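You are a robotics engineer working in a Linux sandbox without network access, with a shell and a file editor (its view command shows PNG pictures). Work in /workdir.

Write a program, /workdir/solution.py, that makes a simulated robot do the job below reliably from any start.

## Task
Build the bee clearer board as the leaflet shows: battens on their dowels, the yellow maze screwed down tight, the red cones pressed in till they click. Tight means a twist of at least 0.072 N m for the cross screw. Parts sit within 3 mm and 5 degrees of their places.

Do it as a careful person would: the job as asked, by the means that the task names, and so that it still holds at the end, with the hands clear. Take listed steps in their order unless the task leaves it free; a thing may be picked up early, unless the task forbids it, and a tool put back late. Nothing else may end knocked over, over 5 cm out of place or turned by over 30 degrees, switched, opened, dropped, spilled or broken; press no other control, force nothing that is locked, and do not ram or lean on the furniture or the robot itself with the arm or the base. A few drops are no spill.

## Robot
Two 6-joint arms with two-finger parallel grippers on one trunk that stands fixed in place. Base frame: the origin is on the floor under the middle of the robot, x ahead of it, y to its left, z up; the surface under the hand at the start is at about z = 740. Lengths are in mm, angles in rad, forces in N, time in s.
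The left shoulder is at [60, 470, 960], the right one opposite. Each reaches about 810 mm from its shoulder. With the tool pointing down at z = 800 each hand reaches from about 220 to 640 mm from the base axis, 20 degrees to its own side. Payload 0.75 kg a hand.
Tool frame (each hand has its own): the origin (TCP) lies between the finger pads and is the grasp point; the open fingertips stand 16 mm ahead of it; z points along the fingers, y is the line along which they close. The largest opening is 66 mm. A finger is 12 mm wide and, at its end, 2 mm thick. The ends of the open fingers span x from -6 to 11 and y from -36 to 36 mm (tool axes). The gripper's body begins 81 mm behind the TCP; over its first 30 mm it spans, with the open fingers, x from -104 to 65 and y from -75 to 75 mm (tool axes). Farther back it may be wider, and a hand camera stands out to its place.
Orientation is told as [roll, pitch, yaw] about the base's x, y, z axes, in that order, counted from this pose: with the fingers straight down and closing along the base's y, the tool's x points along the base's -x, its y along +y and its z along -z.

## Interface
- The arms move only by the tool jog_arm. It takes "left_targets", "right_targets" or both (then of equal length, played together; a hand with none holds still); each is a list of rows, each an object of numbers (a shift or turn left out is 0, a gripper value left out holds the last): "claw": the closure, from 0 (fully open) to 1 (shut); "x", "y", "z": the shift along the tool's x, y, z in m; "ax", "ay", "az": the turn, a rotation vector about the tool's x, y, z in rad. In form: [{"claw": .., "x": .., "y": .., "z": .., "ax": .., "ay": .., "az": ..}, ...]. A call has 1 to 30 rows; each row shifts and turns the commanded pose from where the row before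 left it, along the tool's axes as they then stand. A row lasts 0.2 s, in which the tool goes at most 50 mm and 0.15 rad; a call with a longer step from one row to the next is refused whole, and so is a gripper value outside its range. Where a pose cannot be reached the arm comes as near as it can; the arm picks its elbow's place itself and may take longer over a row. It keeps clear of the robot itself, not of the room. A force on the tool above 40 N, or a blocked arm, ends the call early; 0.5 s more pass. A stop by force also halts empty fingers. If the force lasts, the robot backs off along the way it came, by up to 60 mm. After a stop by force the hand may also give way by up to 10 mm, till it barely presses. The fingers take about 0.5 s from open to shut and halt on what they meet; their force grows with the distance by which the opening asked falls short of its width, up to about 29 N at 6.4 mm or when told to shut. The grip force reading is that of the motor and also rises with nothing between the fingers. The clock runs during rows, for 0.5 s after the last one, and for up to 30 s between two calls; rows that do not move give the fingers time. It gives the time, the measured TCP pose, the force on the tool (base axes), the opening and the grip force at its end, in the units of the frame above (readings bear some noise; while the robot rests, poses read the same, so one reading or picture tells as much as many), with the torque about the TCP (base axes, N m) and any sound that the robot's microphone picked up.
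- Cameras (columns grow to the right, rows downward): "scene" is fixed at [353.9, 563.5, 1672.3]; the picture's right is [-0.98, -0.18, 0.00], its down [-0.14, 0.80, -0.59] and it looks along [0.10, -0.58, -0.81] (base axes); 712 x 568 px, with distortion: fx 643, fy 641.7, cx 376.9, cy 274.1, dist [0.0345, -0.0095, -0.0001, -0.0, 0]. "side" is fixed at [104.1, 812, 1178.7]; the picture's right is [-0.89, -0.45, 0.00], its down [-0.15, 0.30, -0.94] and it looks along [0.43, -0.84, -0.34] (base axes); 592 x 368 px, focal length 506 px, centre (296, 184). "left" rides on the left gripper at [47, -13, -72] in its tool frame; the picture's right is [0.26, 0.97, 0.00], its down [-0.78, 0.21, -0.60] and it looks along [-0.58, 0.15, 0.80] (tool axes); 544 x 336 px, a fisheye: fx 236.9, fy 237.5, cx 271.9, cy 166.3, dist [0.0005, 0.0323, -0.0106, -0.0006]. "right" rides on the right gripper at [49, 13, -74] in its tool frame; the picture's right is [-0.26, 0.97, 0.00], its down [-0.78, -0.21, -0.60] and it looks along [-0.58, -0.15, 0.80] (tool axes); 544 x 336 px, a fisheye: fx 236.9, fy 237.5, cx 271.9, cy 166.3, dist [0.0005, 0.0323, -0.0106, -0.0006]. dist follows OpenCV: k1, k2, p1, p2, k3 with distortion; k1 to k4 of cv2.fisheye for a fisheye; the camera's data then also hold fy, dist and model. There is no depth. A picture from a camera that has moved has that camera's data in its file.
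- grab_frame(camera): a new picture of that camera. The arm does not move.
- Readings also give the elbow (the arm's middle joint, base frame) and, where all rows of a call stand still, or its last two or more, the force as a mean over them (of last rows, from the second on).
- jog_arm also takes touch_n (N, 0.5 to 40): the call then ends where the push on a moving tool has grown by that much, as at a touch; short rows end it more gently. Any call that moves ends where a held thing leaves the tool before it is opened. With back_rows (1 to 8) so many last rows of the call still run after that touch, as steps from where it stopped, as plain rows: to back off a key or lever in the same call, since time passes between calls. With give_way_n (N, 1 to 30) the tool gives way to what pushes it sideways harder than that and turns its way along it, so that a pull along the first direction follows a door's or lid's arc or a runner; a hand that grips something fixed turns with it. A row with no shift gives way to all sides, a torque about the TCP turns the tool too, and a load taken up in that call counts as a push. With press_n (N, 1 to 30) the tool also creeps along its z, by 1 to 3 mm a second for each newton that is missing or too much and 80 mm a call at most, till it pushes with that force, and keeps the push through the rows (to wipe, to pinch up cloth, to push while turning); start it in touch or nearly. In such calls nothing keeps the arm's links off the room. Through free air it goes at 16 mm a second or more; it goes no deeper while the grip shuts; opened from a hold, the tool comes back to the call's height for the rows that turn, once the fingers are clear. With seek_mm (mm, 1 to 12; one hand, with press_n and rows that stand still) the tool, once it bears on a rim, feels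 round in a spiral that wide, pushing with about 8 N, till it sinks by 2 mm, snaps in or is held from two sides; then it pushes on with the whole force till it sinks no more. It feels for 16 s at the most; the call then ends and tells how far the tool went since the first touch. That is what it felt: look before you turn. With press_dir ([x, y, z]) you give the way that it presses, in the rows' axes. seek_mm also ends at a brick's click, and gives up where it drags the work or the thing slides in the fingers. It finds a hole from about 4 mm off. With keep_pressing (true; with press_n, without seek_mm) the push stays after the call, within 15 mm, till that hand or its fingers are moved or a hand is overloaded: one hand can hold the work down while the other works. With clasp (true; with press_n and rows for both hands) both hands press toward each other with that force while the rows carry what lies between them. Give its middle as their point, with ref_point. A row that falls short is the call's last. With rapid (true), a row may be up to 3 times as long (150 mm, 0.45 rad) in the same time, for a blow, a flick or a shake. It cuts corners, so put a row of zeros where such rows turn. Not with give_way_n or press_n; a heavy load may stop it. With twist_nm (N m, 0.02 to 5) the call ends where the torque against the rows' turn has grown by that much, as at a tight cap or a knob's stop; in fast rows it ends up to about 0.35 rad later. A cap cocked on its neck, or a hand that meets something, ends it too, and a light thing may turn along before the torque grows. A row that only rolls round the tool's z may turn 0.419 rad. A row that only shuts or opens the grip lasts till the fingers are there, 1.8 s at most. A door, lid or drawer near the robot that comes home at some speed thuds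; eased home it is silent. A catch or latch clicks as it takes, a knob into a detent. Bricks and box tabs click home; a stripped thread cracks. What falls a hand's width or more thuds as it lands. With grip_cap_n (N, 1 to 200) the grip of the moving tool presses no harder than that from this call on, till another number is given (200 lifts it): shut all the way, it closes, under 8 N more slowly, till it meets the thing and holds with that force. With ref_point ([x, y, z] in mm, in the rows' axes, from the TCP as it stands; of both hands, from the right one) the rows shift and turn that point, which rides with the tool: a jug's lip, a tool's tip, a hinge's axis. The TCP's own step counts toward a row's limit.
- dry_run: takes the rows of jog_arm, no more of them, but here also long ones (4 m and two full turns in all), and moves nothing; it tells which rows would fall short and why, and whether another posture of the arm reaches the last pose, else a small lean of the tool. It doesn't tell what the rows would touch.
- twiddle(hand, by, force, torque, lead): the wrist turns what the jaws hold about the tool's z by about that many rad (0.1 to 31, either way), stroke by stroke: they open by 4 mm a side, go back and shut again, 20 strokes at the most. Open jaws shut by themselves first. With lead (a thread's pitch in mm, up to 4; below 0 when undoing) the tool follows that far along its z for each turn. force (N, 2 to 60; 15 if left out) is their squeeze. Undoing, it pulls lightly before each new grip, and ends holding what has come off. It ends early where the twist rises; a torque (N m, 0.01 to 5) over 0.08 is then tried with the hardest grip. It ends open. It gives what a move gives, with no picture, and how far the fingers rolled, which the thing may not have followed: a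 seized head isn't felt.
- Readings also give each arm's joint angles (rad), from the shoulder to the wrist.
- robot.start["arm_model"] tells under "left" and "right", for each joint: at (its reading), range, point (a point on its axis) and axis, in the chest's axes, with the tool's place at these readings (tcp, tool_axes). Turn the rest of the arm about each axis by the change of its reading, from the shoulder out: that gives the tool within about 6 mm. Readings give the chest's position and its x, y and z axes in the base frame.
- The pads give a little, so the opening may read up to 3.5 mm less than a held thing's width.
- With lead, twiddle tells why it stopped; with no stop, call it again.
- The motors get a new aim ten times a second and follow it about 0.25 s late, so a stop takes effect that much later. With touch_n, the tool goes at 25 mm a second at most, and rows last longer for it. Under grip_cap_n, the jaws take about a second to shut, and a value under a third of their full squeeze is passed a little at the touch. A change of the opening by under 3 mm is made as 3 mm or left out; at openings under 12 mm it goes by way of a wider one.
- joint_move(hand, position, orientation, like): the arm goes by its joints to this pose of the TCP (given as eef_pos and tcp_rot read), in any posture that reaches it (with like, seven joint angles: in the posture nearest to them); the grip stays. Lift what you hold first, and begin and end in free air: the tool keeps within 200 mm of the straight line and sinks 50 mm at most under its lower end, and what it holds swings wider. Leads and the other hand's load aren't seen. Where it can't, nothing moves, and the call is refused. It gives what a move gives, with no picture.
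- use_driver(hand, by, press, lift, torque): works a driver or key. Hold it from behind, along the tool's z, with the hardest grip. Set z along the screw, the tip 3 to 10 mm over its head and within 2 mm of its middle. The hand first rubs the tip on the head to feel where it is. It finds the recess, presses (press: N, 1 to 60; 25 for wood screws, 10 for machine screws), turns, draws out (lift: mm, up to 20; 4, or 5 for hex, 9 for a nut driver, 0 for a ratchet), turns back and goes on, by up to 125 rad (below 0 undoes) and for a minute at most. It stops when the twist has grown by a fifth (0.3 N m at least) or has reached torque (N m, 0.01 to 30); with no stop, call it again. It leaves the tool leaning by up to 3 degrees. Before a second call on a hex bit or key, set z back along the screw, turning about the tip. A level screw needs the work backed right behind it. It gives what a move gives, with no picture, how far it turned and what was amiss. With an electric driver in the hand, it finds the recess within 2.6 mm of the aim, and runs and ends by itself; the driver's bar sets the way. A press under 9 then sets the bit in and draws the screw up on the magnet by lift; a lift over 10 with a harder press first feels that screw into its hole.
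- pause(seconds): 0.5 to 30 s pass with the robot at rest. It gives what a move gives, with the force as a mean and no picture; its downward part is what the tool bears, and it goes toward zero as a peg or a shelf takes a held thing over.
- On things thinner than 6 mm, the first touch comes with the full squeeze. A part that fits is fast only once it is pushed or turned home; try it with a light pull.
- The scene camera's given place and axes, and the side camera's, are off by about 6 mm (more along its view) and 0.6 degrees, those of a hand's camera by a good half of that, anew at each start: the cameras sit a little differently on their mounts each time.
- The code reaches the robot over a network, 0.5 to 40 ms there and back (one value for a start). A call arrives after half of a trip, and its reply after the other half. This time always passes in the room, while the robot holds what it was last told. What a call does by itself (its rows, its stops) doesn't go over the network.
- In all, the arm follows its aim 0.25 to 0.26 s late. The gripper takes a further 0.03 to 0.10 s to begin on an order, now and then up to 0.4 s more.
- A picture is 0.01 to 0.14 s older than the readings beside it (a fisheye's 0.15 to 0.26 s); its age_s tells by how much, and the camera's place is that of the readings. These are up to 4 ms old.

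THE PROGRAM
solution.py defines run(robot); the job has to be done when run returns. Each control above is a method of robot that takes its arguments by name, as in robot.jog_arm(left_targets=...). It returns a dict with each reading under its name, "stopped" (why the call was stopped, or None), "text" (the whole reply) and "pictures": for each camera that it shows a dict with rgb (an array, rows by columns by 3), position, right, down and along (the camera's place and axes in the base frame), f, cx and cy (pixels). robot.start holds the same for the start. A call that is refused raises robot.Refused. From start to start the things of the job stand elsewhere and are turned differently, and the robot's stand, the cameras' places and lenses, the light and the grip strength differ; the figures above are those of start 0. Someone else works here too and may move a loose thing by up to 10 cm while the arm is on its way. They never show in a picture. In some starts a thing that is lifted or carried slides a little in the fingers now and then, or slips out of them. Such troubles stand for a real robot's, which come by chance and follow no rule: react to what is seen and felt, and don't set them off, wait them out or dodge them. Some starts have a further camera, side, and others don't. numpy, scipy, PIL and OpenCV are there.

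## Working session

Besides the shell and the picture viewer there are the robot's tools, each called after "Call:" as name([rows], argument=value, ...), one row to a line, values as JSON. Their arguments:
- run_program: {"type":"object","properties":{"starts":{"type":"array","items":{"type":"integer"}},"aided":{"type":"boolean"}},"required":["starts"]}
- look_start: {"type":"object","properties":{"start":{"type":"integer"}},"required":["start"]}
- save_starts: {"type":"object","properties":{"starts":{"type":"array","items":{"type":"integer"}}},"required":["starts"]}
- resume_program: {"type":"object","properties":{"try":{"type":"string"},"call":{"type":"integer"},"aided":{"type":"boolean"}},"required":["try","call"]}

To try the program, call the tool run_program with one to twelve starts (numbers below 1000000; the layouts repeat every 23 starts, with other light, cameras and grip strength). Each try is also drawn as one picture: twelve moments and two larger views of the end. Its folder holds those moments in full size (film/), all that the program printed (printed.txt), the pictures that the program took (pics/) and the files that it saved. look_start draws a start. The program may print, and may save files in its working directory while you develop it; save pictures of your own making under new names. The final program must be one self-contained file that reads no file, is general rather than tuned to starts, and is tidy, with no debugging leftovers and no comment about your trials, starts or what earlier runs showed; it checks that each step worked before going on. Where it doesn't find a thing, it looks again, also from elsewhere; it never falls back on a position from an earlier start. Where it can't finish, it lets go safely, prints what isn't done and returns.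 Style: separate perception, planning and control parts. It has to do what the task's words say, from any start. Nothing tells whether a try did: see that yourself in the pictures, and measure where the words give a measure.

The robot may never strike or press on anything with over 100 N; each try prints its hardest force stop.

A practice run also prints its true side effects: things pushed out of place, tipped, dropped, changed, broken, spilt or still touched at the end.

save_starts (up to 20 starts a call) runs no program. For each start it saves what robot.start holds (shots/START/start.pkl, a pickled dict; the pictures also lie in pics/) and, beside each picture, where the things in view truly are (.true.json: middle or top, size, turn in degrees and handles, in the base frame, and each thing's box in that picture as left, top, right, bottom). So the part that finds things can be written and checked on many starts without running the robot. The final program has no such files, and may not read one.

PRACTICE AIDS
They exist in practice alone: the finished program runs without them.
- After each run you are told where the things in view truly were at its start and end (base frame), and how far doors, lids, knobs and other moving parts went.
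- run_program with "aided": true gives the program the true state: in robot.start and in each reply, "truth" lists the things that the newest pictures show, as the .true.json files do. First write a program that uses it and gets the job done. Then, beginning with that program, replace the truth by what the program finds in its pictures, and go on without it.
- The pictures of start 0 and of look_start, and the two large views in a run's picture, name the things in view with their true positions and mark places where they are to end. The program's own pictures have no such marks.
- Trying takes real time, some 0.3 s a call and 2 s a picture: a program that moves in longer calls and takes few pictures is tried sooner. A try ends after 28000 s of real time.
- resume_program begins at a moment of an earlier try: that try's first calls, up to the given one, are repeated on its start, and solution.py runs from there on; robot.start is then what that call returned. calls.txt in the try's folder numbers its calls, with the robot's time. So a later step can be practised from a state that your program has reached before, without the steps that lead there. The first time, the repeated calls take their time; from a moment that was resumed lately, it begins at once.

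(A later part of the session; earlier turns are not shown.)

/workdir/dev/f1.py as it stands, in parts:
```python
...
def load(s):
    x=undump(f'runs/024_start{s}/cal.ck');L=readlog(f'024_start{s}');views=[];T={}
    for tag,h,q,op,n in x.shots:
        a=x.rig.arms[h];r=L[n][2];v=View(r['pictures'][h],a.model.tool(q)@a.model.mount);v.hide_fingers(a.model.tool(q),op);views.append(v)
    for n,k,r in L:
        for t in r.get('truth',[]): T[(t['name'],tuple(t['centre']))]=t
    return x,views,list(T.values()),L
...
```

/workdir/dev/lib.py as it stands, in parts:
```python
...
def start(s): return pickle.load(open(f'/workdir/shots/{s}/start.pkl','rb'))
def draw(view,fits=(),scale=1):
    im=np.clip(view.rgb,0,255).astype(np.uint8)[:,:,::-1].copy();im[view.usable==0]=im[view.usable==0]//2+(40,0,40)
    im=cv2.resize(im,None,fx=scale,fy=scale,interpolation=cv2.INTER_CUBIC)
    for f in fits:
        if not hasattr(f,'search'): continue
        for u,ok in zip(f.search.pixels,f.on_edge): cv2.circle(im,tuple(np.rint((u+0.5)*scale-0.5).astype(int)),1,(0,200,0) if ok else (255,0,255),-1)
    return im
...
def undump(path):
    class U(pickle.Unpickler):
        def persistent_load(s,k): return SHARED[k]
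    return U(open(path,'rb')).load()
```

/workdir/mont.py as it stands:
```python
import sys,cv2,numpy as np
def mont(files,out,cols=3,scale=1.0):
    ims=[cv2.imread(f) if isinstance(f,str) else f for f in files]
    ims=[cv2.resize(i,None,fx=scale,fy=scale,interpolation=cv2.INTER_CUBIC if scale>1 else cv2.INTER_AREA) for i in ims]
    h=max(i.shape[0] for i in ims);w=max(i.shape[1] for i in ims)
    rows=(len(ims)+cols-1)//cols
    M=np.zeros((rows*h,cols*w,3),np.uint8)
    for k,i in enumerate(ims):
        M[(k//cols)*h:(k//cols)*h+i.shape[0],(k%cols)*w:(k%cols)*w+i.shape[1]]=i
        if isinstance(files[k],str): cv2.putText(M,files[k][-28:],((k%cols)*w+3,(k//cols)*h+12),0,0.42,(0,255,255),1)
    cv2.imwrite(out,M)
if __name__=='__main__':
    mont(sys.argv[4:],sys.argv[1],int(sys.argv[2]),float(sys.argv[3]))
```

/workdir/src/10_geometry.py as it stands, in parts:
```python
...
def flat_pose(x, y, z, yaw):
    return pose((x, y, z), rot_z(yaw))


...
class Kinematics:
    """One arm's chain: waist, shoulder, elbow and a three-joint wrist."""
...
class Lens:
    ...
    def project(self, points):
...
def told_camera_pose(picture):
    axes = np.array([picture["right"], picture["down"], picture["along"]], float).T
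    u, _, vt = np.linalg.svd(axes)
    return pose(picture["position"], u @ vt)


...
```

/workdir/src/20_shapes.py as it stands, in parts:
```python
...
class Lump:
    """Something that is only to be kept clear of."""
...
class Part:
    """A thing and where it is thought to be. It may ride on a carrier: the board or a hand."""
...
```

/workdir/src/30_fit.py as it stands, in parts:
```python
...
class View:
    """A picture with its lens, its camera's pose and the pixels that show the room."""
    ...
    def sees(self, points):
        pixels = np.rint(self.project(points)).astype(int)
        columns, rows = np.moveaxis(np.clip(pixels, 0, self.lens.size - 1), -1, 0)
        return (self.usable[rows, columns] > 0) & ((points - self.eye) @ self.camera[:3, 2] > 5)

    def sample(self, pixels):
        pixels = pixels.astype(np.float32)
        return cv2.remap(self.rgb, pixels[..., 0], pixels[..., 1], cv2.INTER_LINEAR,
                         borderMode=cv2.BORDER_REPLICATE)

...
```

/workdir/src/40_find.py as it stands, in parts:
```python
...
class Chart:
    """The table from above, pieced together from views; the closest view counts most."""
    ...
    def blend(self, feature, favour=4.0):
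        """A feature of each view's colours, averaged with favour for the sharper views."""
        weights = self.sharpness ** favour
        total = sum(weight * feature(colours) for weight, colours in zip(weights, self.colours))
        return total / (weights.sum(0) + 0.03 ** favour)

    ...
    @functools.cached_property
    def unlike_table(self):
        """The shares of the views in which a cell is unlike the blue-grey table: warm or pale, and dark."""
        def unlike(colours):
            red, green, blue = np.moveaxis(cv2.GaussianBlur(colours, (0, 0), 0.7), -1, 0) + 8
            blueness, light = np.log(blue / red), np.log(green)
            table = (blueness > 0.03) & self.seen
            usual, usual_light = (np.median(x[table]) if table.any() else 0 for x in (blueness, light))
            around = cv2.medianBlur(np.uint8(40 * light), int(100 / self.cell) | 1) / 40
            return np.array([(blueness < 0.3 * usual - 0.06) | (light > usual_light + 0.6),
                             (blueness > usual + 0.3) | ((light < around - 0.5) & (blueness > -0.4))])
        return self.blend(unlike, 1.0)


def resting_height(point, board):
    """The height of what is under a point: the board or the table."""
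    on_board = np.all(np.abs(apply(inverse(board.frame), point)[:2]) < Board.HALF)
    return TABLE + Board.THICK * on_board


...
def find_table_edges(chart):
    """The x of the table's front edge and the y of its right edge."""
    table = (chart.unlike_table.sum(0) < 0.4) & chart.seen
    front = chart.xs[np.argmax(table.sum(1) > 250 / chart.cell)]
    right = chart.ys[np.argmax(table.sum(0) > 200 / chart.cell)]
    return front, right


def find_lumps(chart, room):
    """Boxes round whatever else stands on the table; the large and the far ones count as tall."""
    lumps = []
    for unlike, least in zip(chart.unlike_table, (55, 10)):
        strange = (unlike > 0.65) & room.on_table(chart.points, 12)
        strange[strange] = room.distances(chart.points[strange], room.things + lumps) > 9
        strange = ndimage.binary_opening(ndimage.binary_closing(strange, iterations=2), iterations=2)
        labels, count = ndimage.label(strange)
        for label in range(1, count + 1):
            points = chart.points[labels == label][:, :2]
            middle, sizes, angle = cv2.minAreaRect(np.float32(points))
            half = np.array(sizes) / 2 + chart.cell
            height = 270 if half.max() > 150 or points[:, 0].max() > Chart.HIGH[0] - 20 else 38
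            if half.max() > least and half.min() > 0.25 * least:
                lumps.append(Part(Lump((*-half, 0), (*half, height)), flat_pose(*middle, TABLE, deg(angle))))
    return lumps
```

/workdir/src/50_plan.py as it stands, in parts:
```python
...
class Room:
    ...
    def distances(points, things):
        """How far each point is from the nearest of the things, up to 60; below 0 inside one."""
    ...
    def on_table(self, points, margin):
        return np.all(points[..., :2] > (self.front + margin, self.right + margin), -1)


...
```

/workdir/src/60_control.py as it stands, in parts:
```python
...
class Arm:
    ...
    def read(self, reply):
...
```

View /workdir/v/a.png

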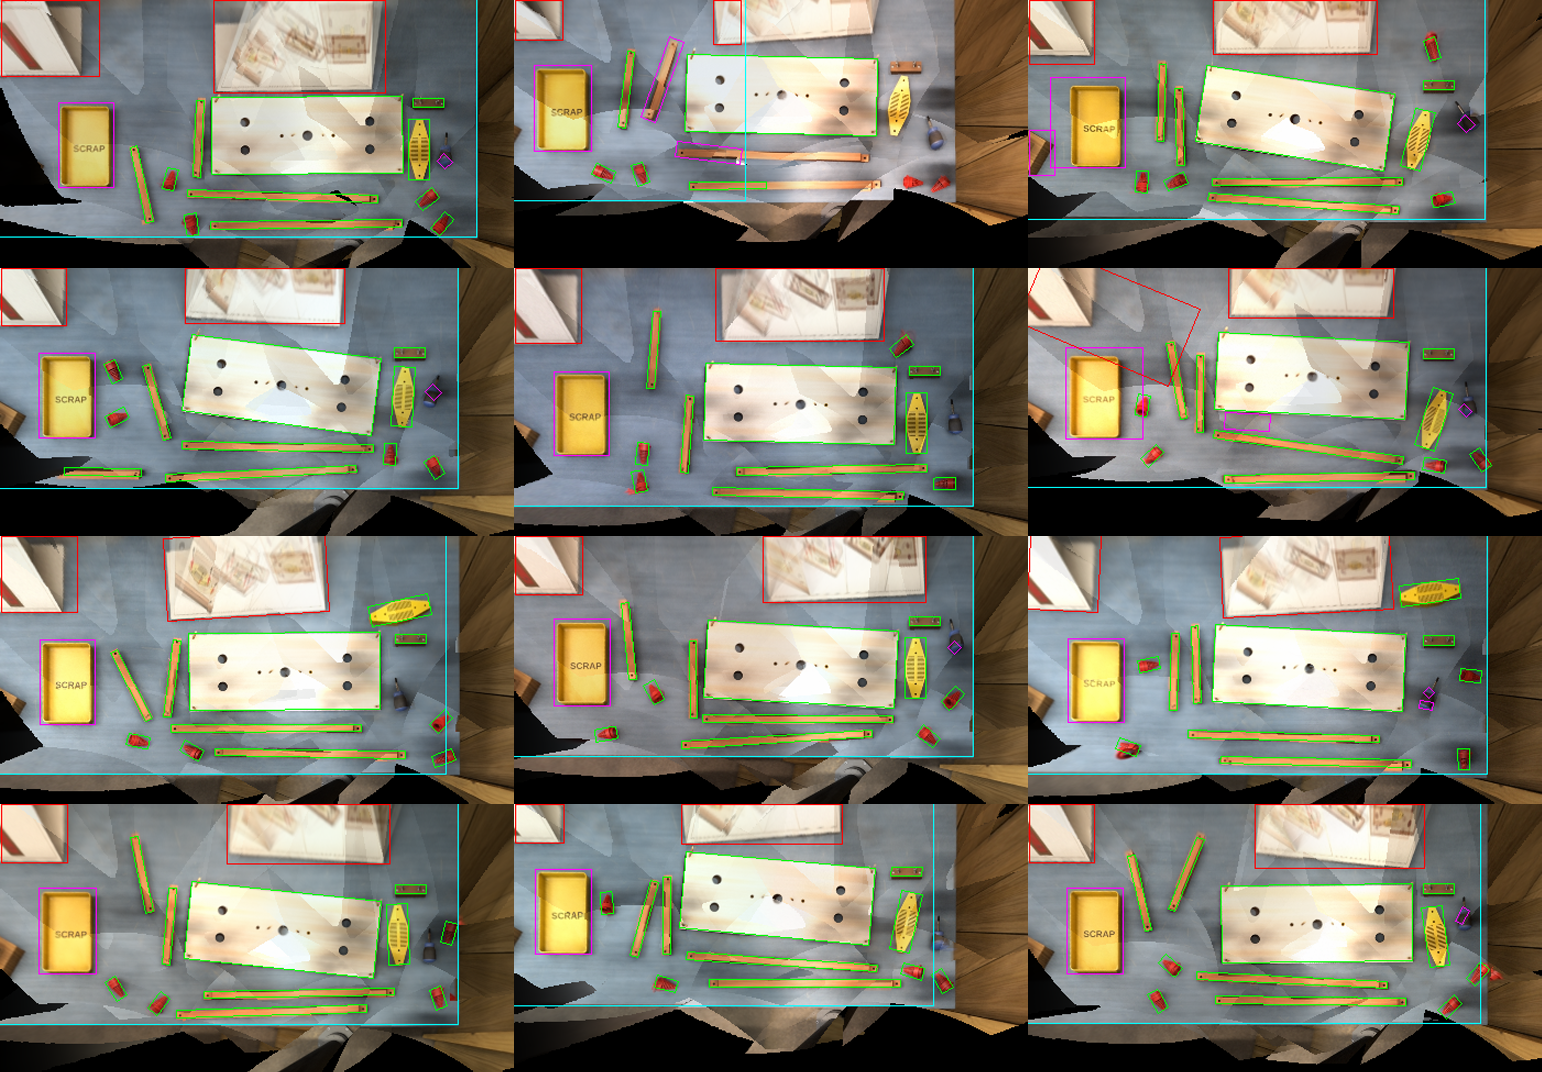

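```bash
cd /workdir; python - <<'E'
s=open('src/40_find.py').read()
a=s.index('    def unlike_table(self):');b=s.index('def resting_height')
s=s[:a]+'''    def unlike_table(self):
        """The share of the views in which each cell is not the bare blue-grey table."""
        def unlike(colours):
            red, green, blue = np.moveaxis(cv2.GaussianBlur(colours, (0, 0), 0.7), -1, 0) + 8
            blueness, light = np.log(blue / red), np.log(green)
            table = (blueness > 0.03) & self.seen
            usual = np.median(blueness[table]) if table.any() else 0.2
            around = cv2.medianBlur(np.uint8(40 * light), int(100 / self.cell) | 1) / 40
            return (blueness < 0.3 * usual - 0.06) | (blueness > usual + 0.3) | (light < around - 0.55)
        return self.blend(unlike, 1.0)


'''+s[b:]
s=s.replace("chart.unlike_table.sum(0) < 0.4","chart.unlike_table < 0.5")
a=s.index('def find_lumps')
s=s[:a]+'''def find_lumps(chart, room):
    """Boxes round whatever else stands on the table; the large and the far ones count as tall."""
    strange = (chart.unlike_table > 0.7) & room.on_table(chart.points, 12)
    strange[strange] = room.distances(chart.points[strange], room.things) > 9
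    labels, count = ndimage.label(ndimage.binary_opening(ndimage.binary_closing(strange), iterations=2))
    light, redness, lumps = chart.blend(lambda c: np.log(c[..., 1] + 8)), chart.redness(), []
    for label in range(1, count + 1):
        blob = labels == label
        points = chart.points[blob][:, :2]
        middle, sizes, angle = cv2.minAreaRect(np.float32(points))
        half = np.array(sizes) / 2 + chart.cell
        far = points[:, 0].max() > Chart.HIGH[0] - 20
        dark = light[blob].mean() < np.median(light[ndimage.binary_dilation(blob, iterations=10)]) - 0.25
        if far or half.min() > 45 or (dark and redness[blob].mean() < 0.1):
            height = 270 if far or half.max() > 150 else 36
            lumps.append(Part(Lump((*-half, 0), (*half, height)), flat_pose(*middle, TABLE, deg(angle))))
    return lumps
'''
open('src/40_find.py','w').write(s)
E
rm -f /tmp/w/log.txt; python dev/f1.py | cut -c1-130
```

```text
1 22.3s long  2 1 | short 2 2 | maze 1 | cone 1 2 3 1 | screw (618 -530 89) [279. 462.]
21 16.8s long  1 2 | short 1 1 | maze 1 | cone 3 4 2 1 | screw (718 -429 90) [290. 468.]
3 16.4s long  1 2 | short 6 5 | maze 2 | cone 3 5 1 5 | screw (665 -481 89) [281. 519.]
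4 18.3s long  1 1 | short 0 1 | maze 1 | cone 2 2 1 0 | screw (666 -479 90) [284. 482.]
5 17.9s long  1 1 | short 1 0 | maze 1 | cone 3 2 1 2 | screw (618 -481 90) [279. 471.]
7 17.5s long  1 3 | short 1 1 | maze 2 | cone 3 1 2 4 | screw (664 -481 89) [305. 474.]
10 14.8s long  2 1 | short 2 1 | maze 0 | cone 3 1 2 1 | screw (618 -481 90) [281. 475.]
12 14.7s long  1 0 | short 3 2 | maze 2 | cone 2 1 1 1 | screw (665 -482 89) [252. 470.]
16 15.6s long  1 2 | short 2 3 | maze 5 | cone 5 3 4 6 | screw (613 -483 89) [290. 485.]
19 17.3s long  1 1 | short 1 0 | maze 1 | cone 2 2 2 1 | screw (666 -481 90) [259. 478.]
25 15.4s long  1 3 | short 2 2 | maze 4 | cone 4 1 4 6 | screw (714 -432 89) [295. 482.]
22 18.9s long  2 2 | short 2 3 | maze 1 | cone 2 3 2 1 | screw (668 -480 89) [273. 460.]
```

View /workdir/v/a.png

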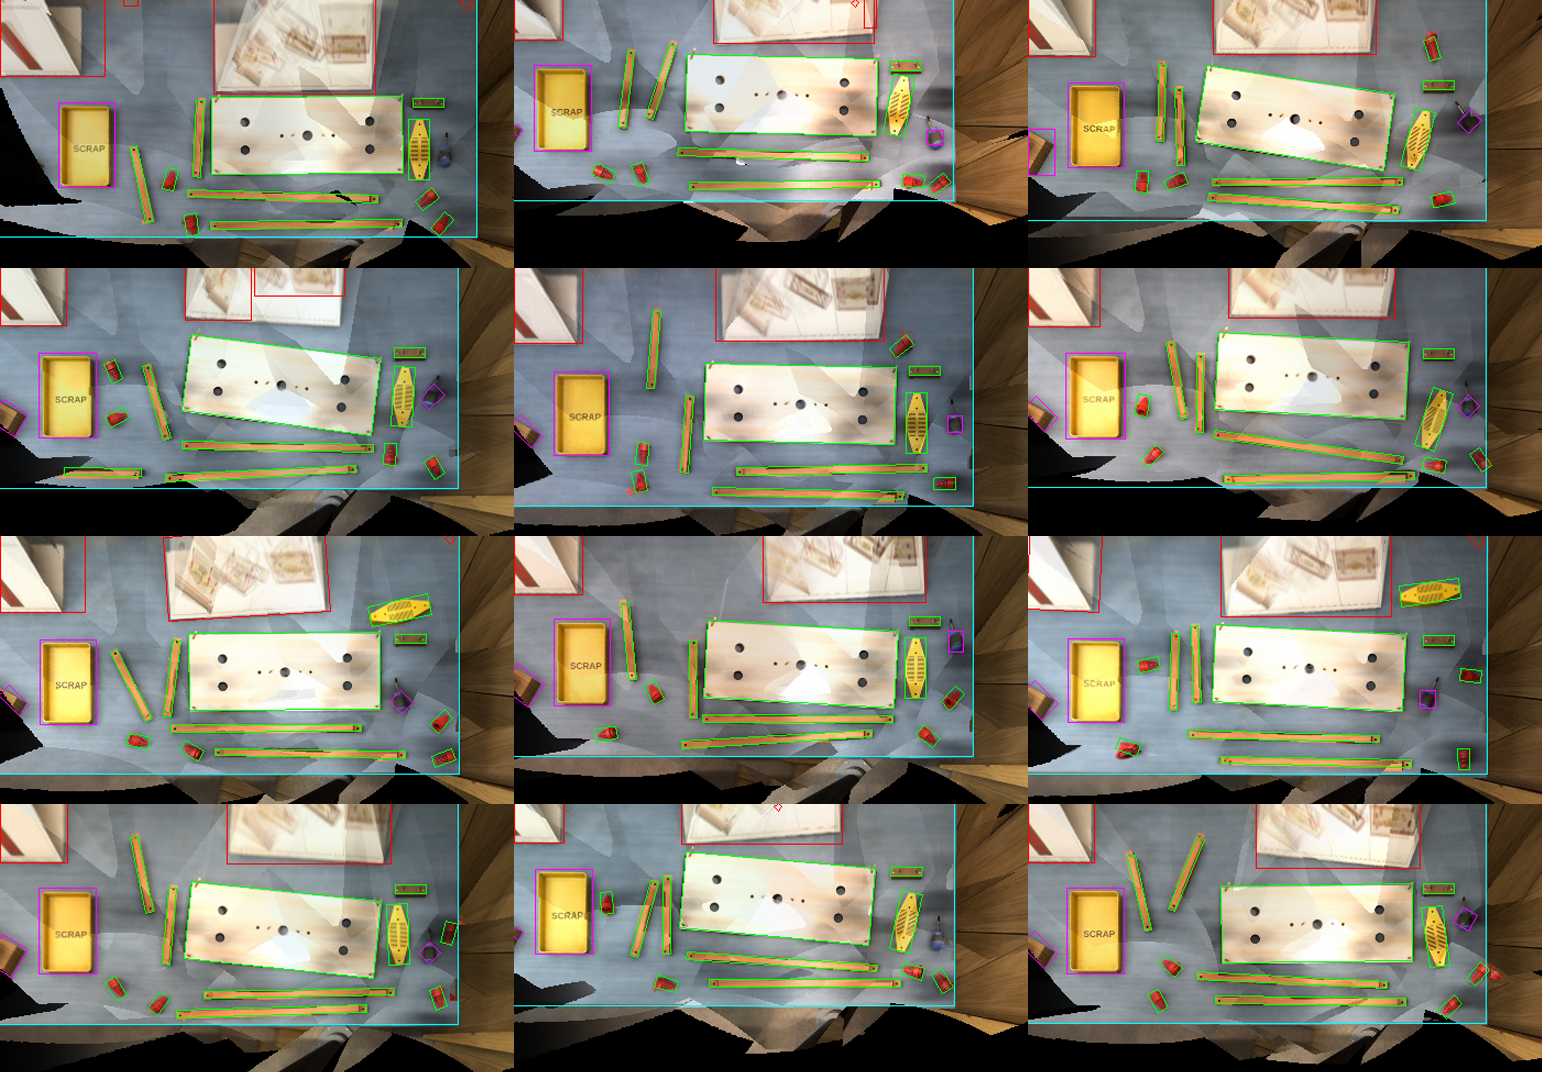

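```bash
cd /workdir; sed -i 's/iterations=10)\]) - 0.25/iterations=10)]) - 0.08/' src/40_find.py
cat > dev/f3.py <<'E'
from f1 import *
ims=[]
for s in (7,19):
    x,views,T,L=load(s);ims+=[draw(v,[],1) for v in views if v.eye[1]<-400][:2]
ims.append(cv2.imread('shots/7/pics/000_scene.png')[:336,:544]);ims.append(cv2.imread('start0/pics/000_side.png')[:336,:544])
mont(ims,'v/b.png',3)
E
python dev/f3.py
```

```text
(no output)
```

View /workdir/v/b.png

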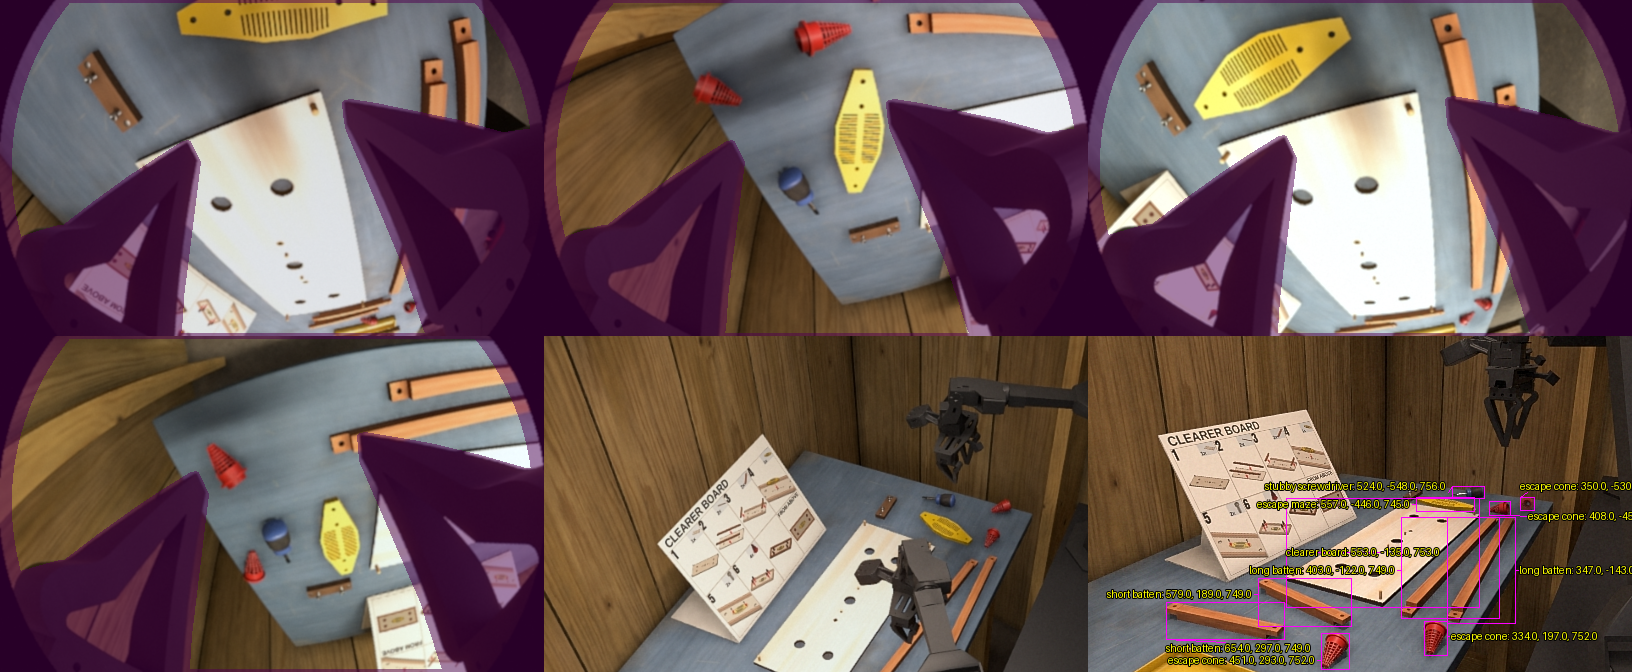

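```bash
cd /workdir; cat > dev/f3.py <<'E'
from f1 import *
for s in (7,19,1,10):
    x,views,T,L=load(s);xr=undump(f'/tmp/w/x{s}.ck').room;st=L[0][2]['pictures'];V=[v for v in views if v.eye[1]<-250]+[View(st[k],told_camera_pose(st[k])) for k in ('scene',)]
    out=[]
    for d in range(-10,260,10):
        P=np.stack(np.meshgrid(np.arange(450,900,3.),[xr.right-d],np.arange(560,1000,3.),indexing='ij'),-1)[:,0];I=[]
        for v in V:
            t=(749-v.eye[2])/(P[...,2]-v.eye[2]);over=(t<0)|(t>1)|(v.eye[1]+t*(P[...,1]-v.eye[1])<xr.right-15)
            c=v.sample(v.project(P));m=ndimage.minimum_filter(v.sees(P)&over&(c[...,0]>1.3*c[...,2]),9);g=np.log(c.sum(-1)+20);g=cv2.GaussianBlur(g,(0,0),1.2)-cv2.GaussianBlur(g,(0,0),4);I.append((g,m))
        n=a=b=0
        for (g,m),(h,k) in itertools.combinations(I,2):
            w=m&k;n+=(g*h)[w].sum();a+=(g*g)[w].sum();b+=(h*h)[w].sum()
        out.append(n/np.sqrt(a*b+1e-9))
    print(s,xr.right,np.round(np.array(out)*100).astype(int))
E
python dev/f3.py
```

```text
7 -610.0 [ 1  5  0 -3 -4  2 -5 -1 -1 -5 -3 -1  3  0 -3 -6 -8 -6 -3 -4 -9 -9 -3  1  3  1  1]
19 -610.0 [13  0  0  1  0  4  4  4  0  0 -5  0 10  8  5  8 14 23 11  8  6  3  4  2  5 14  5]
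1 -661.0 [-1  7  0  4  2  2  3 -1 -6  1  3 -1 -1 -1 -2 -3 -1  0  1 -1 -4 -5 -4 -1  0  3  5]
10 -613.0 [26  9 10  0  7  6  8  7  6  1  7 10  2  0  2  5  5  2  6  8  5  6  5  3  4 10 13]
```

```bash
cd /workdir; cat > dev/f3.py <<'E'
from f1 import *
s=7
x,views,T,L=load(s);xr=undump(f'/tmp/w/x{s}.ck').room;st=L[0][2]['pictures'];V=[v for v in views if v.eye[1]<-400][1:3]+[View(st[k],told_camera_pose(st[k])) for k in ('scene',)]
print([v.eye for v in V]);ims=[]
for d in (0,40,80):
  for v in V:
    P=np.stack(np.meshgrid(np.arange(1100,0,-2.5),[xr.right-d],np.arange(1000,600,-2.5),indexing='ij'),-1)[:,0].transpose(1,0,2)
    c=v.sample(v.project(P))*v.sees(P)[...,None];c=(255*(c/255)**0.6).astype(np.uint8)[...,::-1].copy();c[::4,::40]=(0,255,0);ims.append(c)
mont([ims[i*3+j] for j in range(3) for i in range(3)],'v/b.png',3,1.15)
E
python dev/f3.py
```

```text
[array([ 341.18, -475.5 ,  987.39]), array([ 537.93, -488.29,  969.6 ]), array([ -49.5,  967.4, 2196.7])]
```

View /workdir/v/b.png

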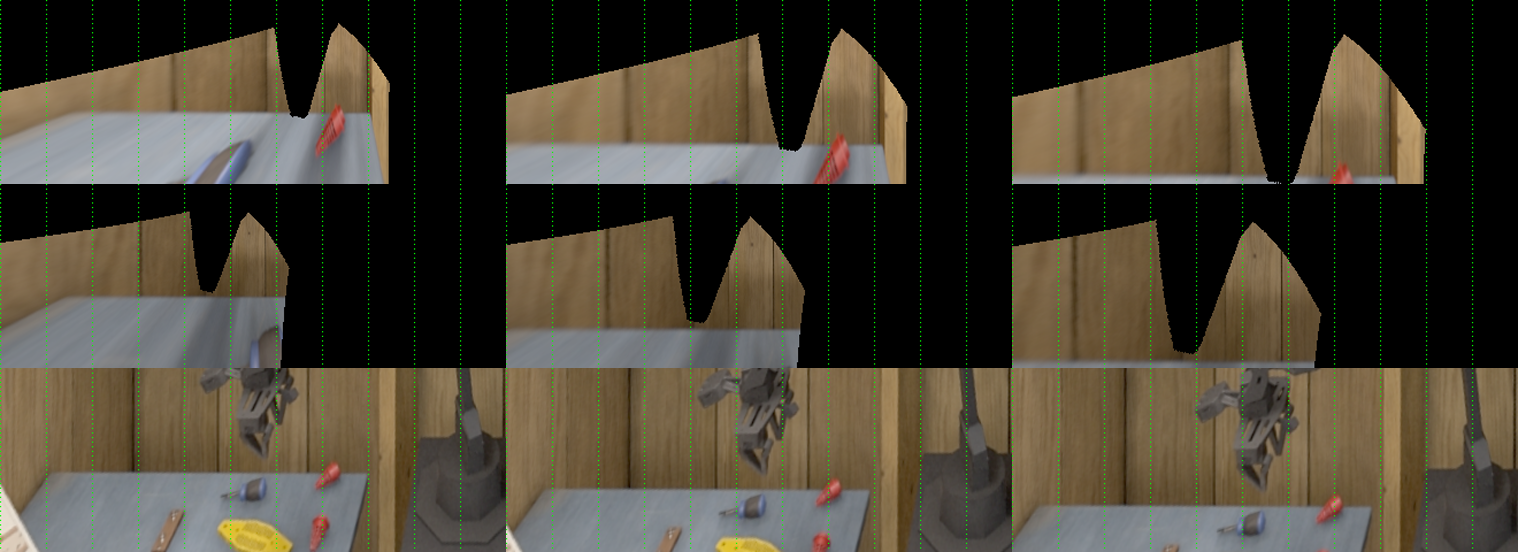

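```bash
cd /workdir; tail -n +3 runs/034_start0/solution.py; tail -25 runs/034_start0/log.txt | grep -v board | cut -c1-170; grep -h "snap" runs/023_start0/log.txt | cut -c1-260; python - <<'E'
import sys;sys.path.insert(0,'dev')
from lib import *
k=Kinematics(start(0)['arm_model']['right'],np.array([0,0,960.]));print(k.low,k.high,k.signs)
E
```

```text
class Fake:
    def __init__(s,robot,st): s.__dict__.update(r=robot,start=st,Refused=robot.Refused)
    def __getattr__(s,n): return getattr(s.r,n)
def run(robot):
    x=X.load('028_start0/end',robot);a=x.R;r0=robot.start;p=np.array(r0['right_eef_pos'])+(0,0,20)
    x.rig.call('joint_move',hand='right',position=list(map(float,p)),orientation=r0['right_tcp_rot'])
    a.aim=a.kinematics.postures(told_tool_pose({'right_eef_pos':p,'right_tcp_rot':r0['right_tcp_rot']},'right'))[0]
    x.board.frame=nudged(x.board.frame,np.array([-3,-6,0,0,0,-0.015]));x.sight.board_was_touched();trial(x)
def trial(x):
    rig=x.rig;a=x.R;H=x.hands;E=2.0
    az=heading_of(apply(x.board.frame,(-70,0,0))-a.shoulder);B=x.board.frame
    def G(h,yaw): return pose(apply(B,(-70,0,26+h)),tool_axes(yaw))@pose((-E,0,0))
    def yaw():
        r=x.robot.grab_frame(camera='right');return [t['yaw'] for t in r.get('truth',[]) if t['name']=='cross screw' and t['centre'][0]<600]
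    def turn(by,n,rows=1,**k):
        c=a.kinematics.forward(a.aim)@pose((E,0,0));T=[]
        for i in range(n):
            rig.send({a:a.rows_for([a.kinematics.postures(c@pose(axes=rot_z(by*(i+(j+1)/rows)/n))@pose((-E,0,0)))[0] for j in range(rows)])},**k);T.append(rig.reply['right_ft_torque'][2])
        return np.mean(T)*1e3
    def go(h,y,opening=18):
        nonlocal B
        rig.set_opening([a],30);rig.glide({a:G(12,y)});x.sight.board_was_touched();v=rig.look(a);B=x.sight.board_in(a,v);Y=yaw()
        rig.set_opening([a],opening);rig.glide({a:G(h+3,y)});rig.settle({a:G(h+3,y)},0.6,1);rig.glide({a:G(h,y)},free=False);rig.settle({a:G(h,y)},0.7,0.7,tries=3);return Y
    def stroke(tw,n=8,by=0.6):
        c=a.kinematics.forward(a.aim)@pose((E,0,0));q=a.q[5]
        st=rig.send({a:a.rows_for([a.kinematics.postures(c@pose(axes=rot_z(by*(j+1)/n))@pose((-E,0,0)))[0] for j in range(n)])},twist_nm=tw)
        return ('STOP' if st else 'ran'),a.q[5]-q,rig.reply['right_ft_torque'][2]
    for h in (0.5,-0.7,1.6):
      for e in (-1,0.5,2,3.5,5,6.5):
        E=2.0
        for k in range(9):
            Y=go(0.5,az-0.5)
            if Y[0]>-20: break
            rig.set_opening([a],0,grip_cap_n=200);turn(-0.8,1,2)
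        E=e;rig.set_opening([a],17,grip_cap_n=15);Y=go(h,az+1.0);rig.set_opening([a],0,grip_cap_n=15);rig.send({a:[{}]*3});f=rig.reply['right_gripper_force'];w=a.opening
        m=(inverse(a.tool)@B@pose((-70,0,10)))[:3,3];by=np.radians(Y[0]+115);turn(by,1,int(by/0.25));note('h',h,'e',e,m,'grip',f,w,a.opening,Y,yaw(),k,np.degrees(yaw_of(B)))
    note(x.text());go(10,az)
[1004] h 1.60 e 0.50 (0.1 -0.3 18.9) grip 20.40 7.70 7.70 20.00 -55.00 2 83.17
[1046] h 1.60 e 2 (1.4 0.0 18.8) grip 19.10 7.70 7.50 -11.00 -53.00 1 82.99
[1099] h 1.60 e 3.50 (3.2 0.3 18.0) grip 18.20 7.70 7.50 -8.00 -68.00 1 83.04
[1157] h 1.60 e 5 (5.2 -0.7 18.0) grip 19.60 7.50 7.50 23.00 -70.00 2 82.83
[1206] h 1.60 e 6.50 (6.9 -0.5 19.2) grip 20.30 7.70 0.80 21.00 7.00 2 82.21
[1206] stopped in row 5 (right hand): the held thing left the tool; the commanded pose is now the measured one 
[334] press 22 (0.7 0.8 -0.7) (4.0 -4.4 14.4) 27.70 heard: snap
[-3.05 -1.82  0.03 -3.05 -1.83 -3.05] [3.05 1.22 3.11 3.05 2.2  3.05] [1. 1. 1. 1. 1. 1.]
```

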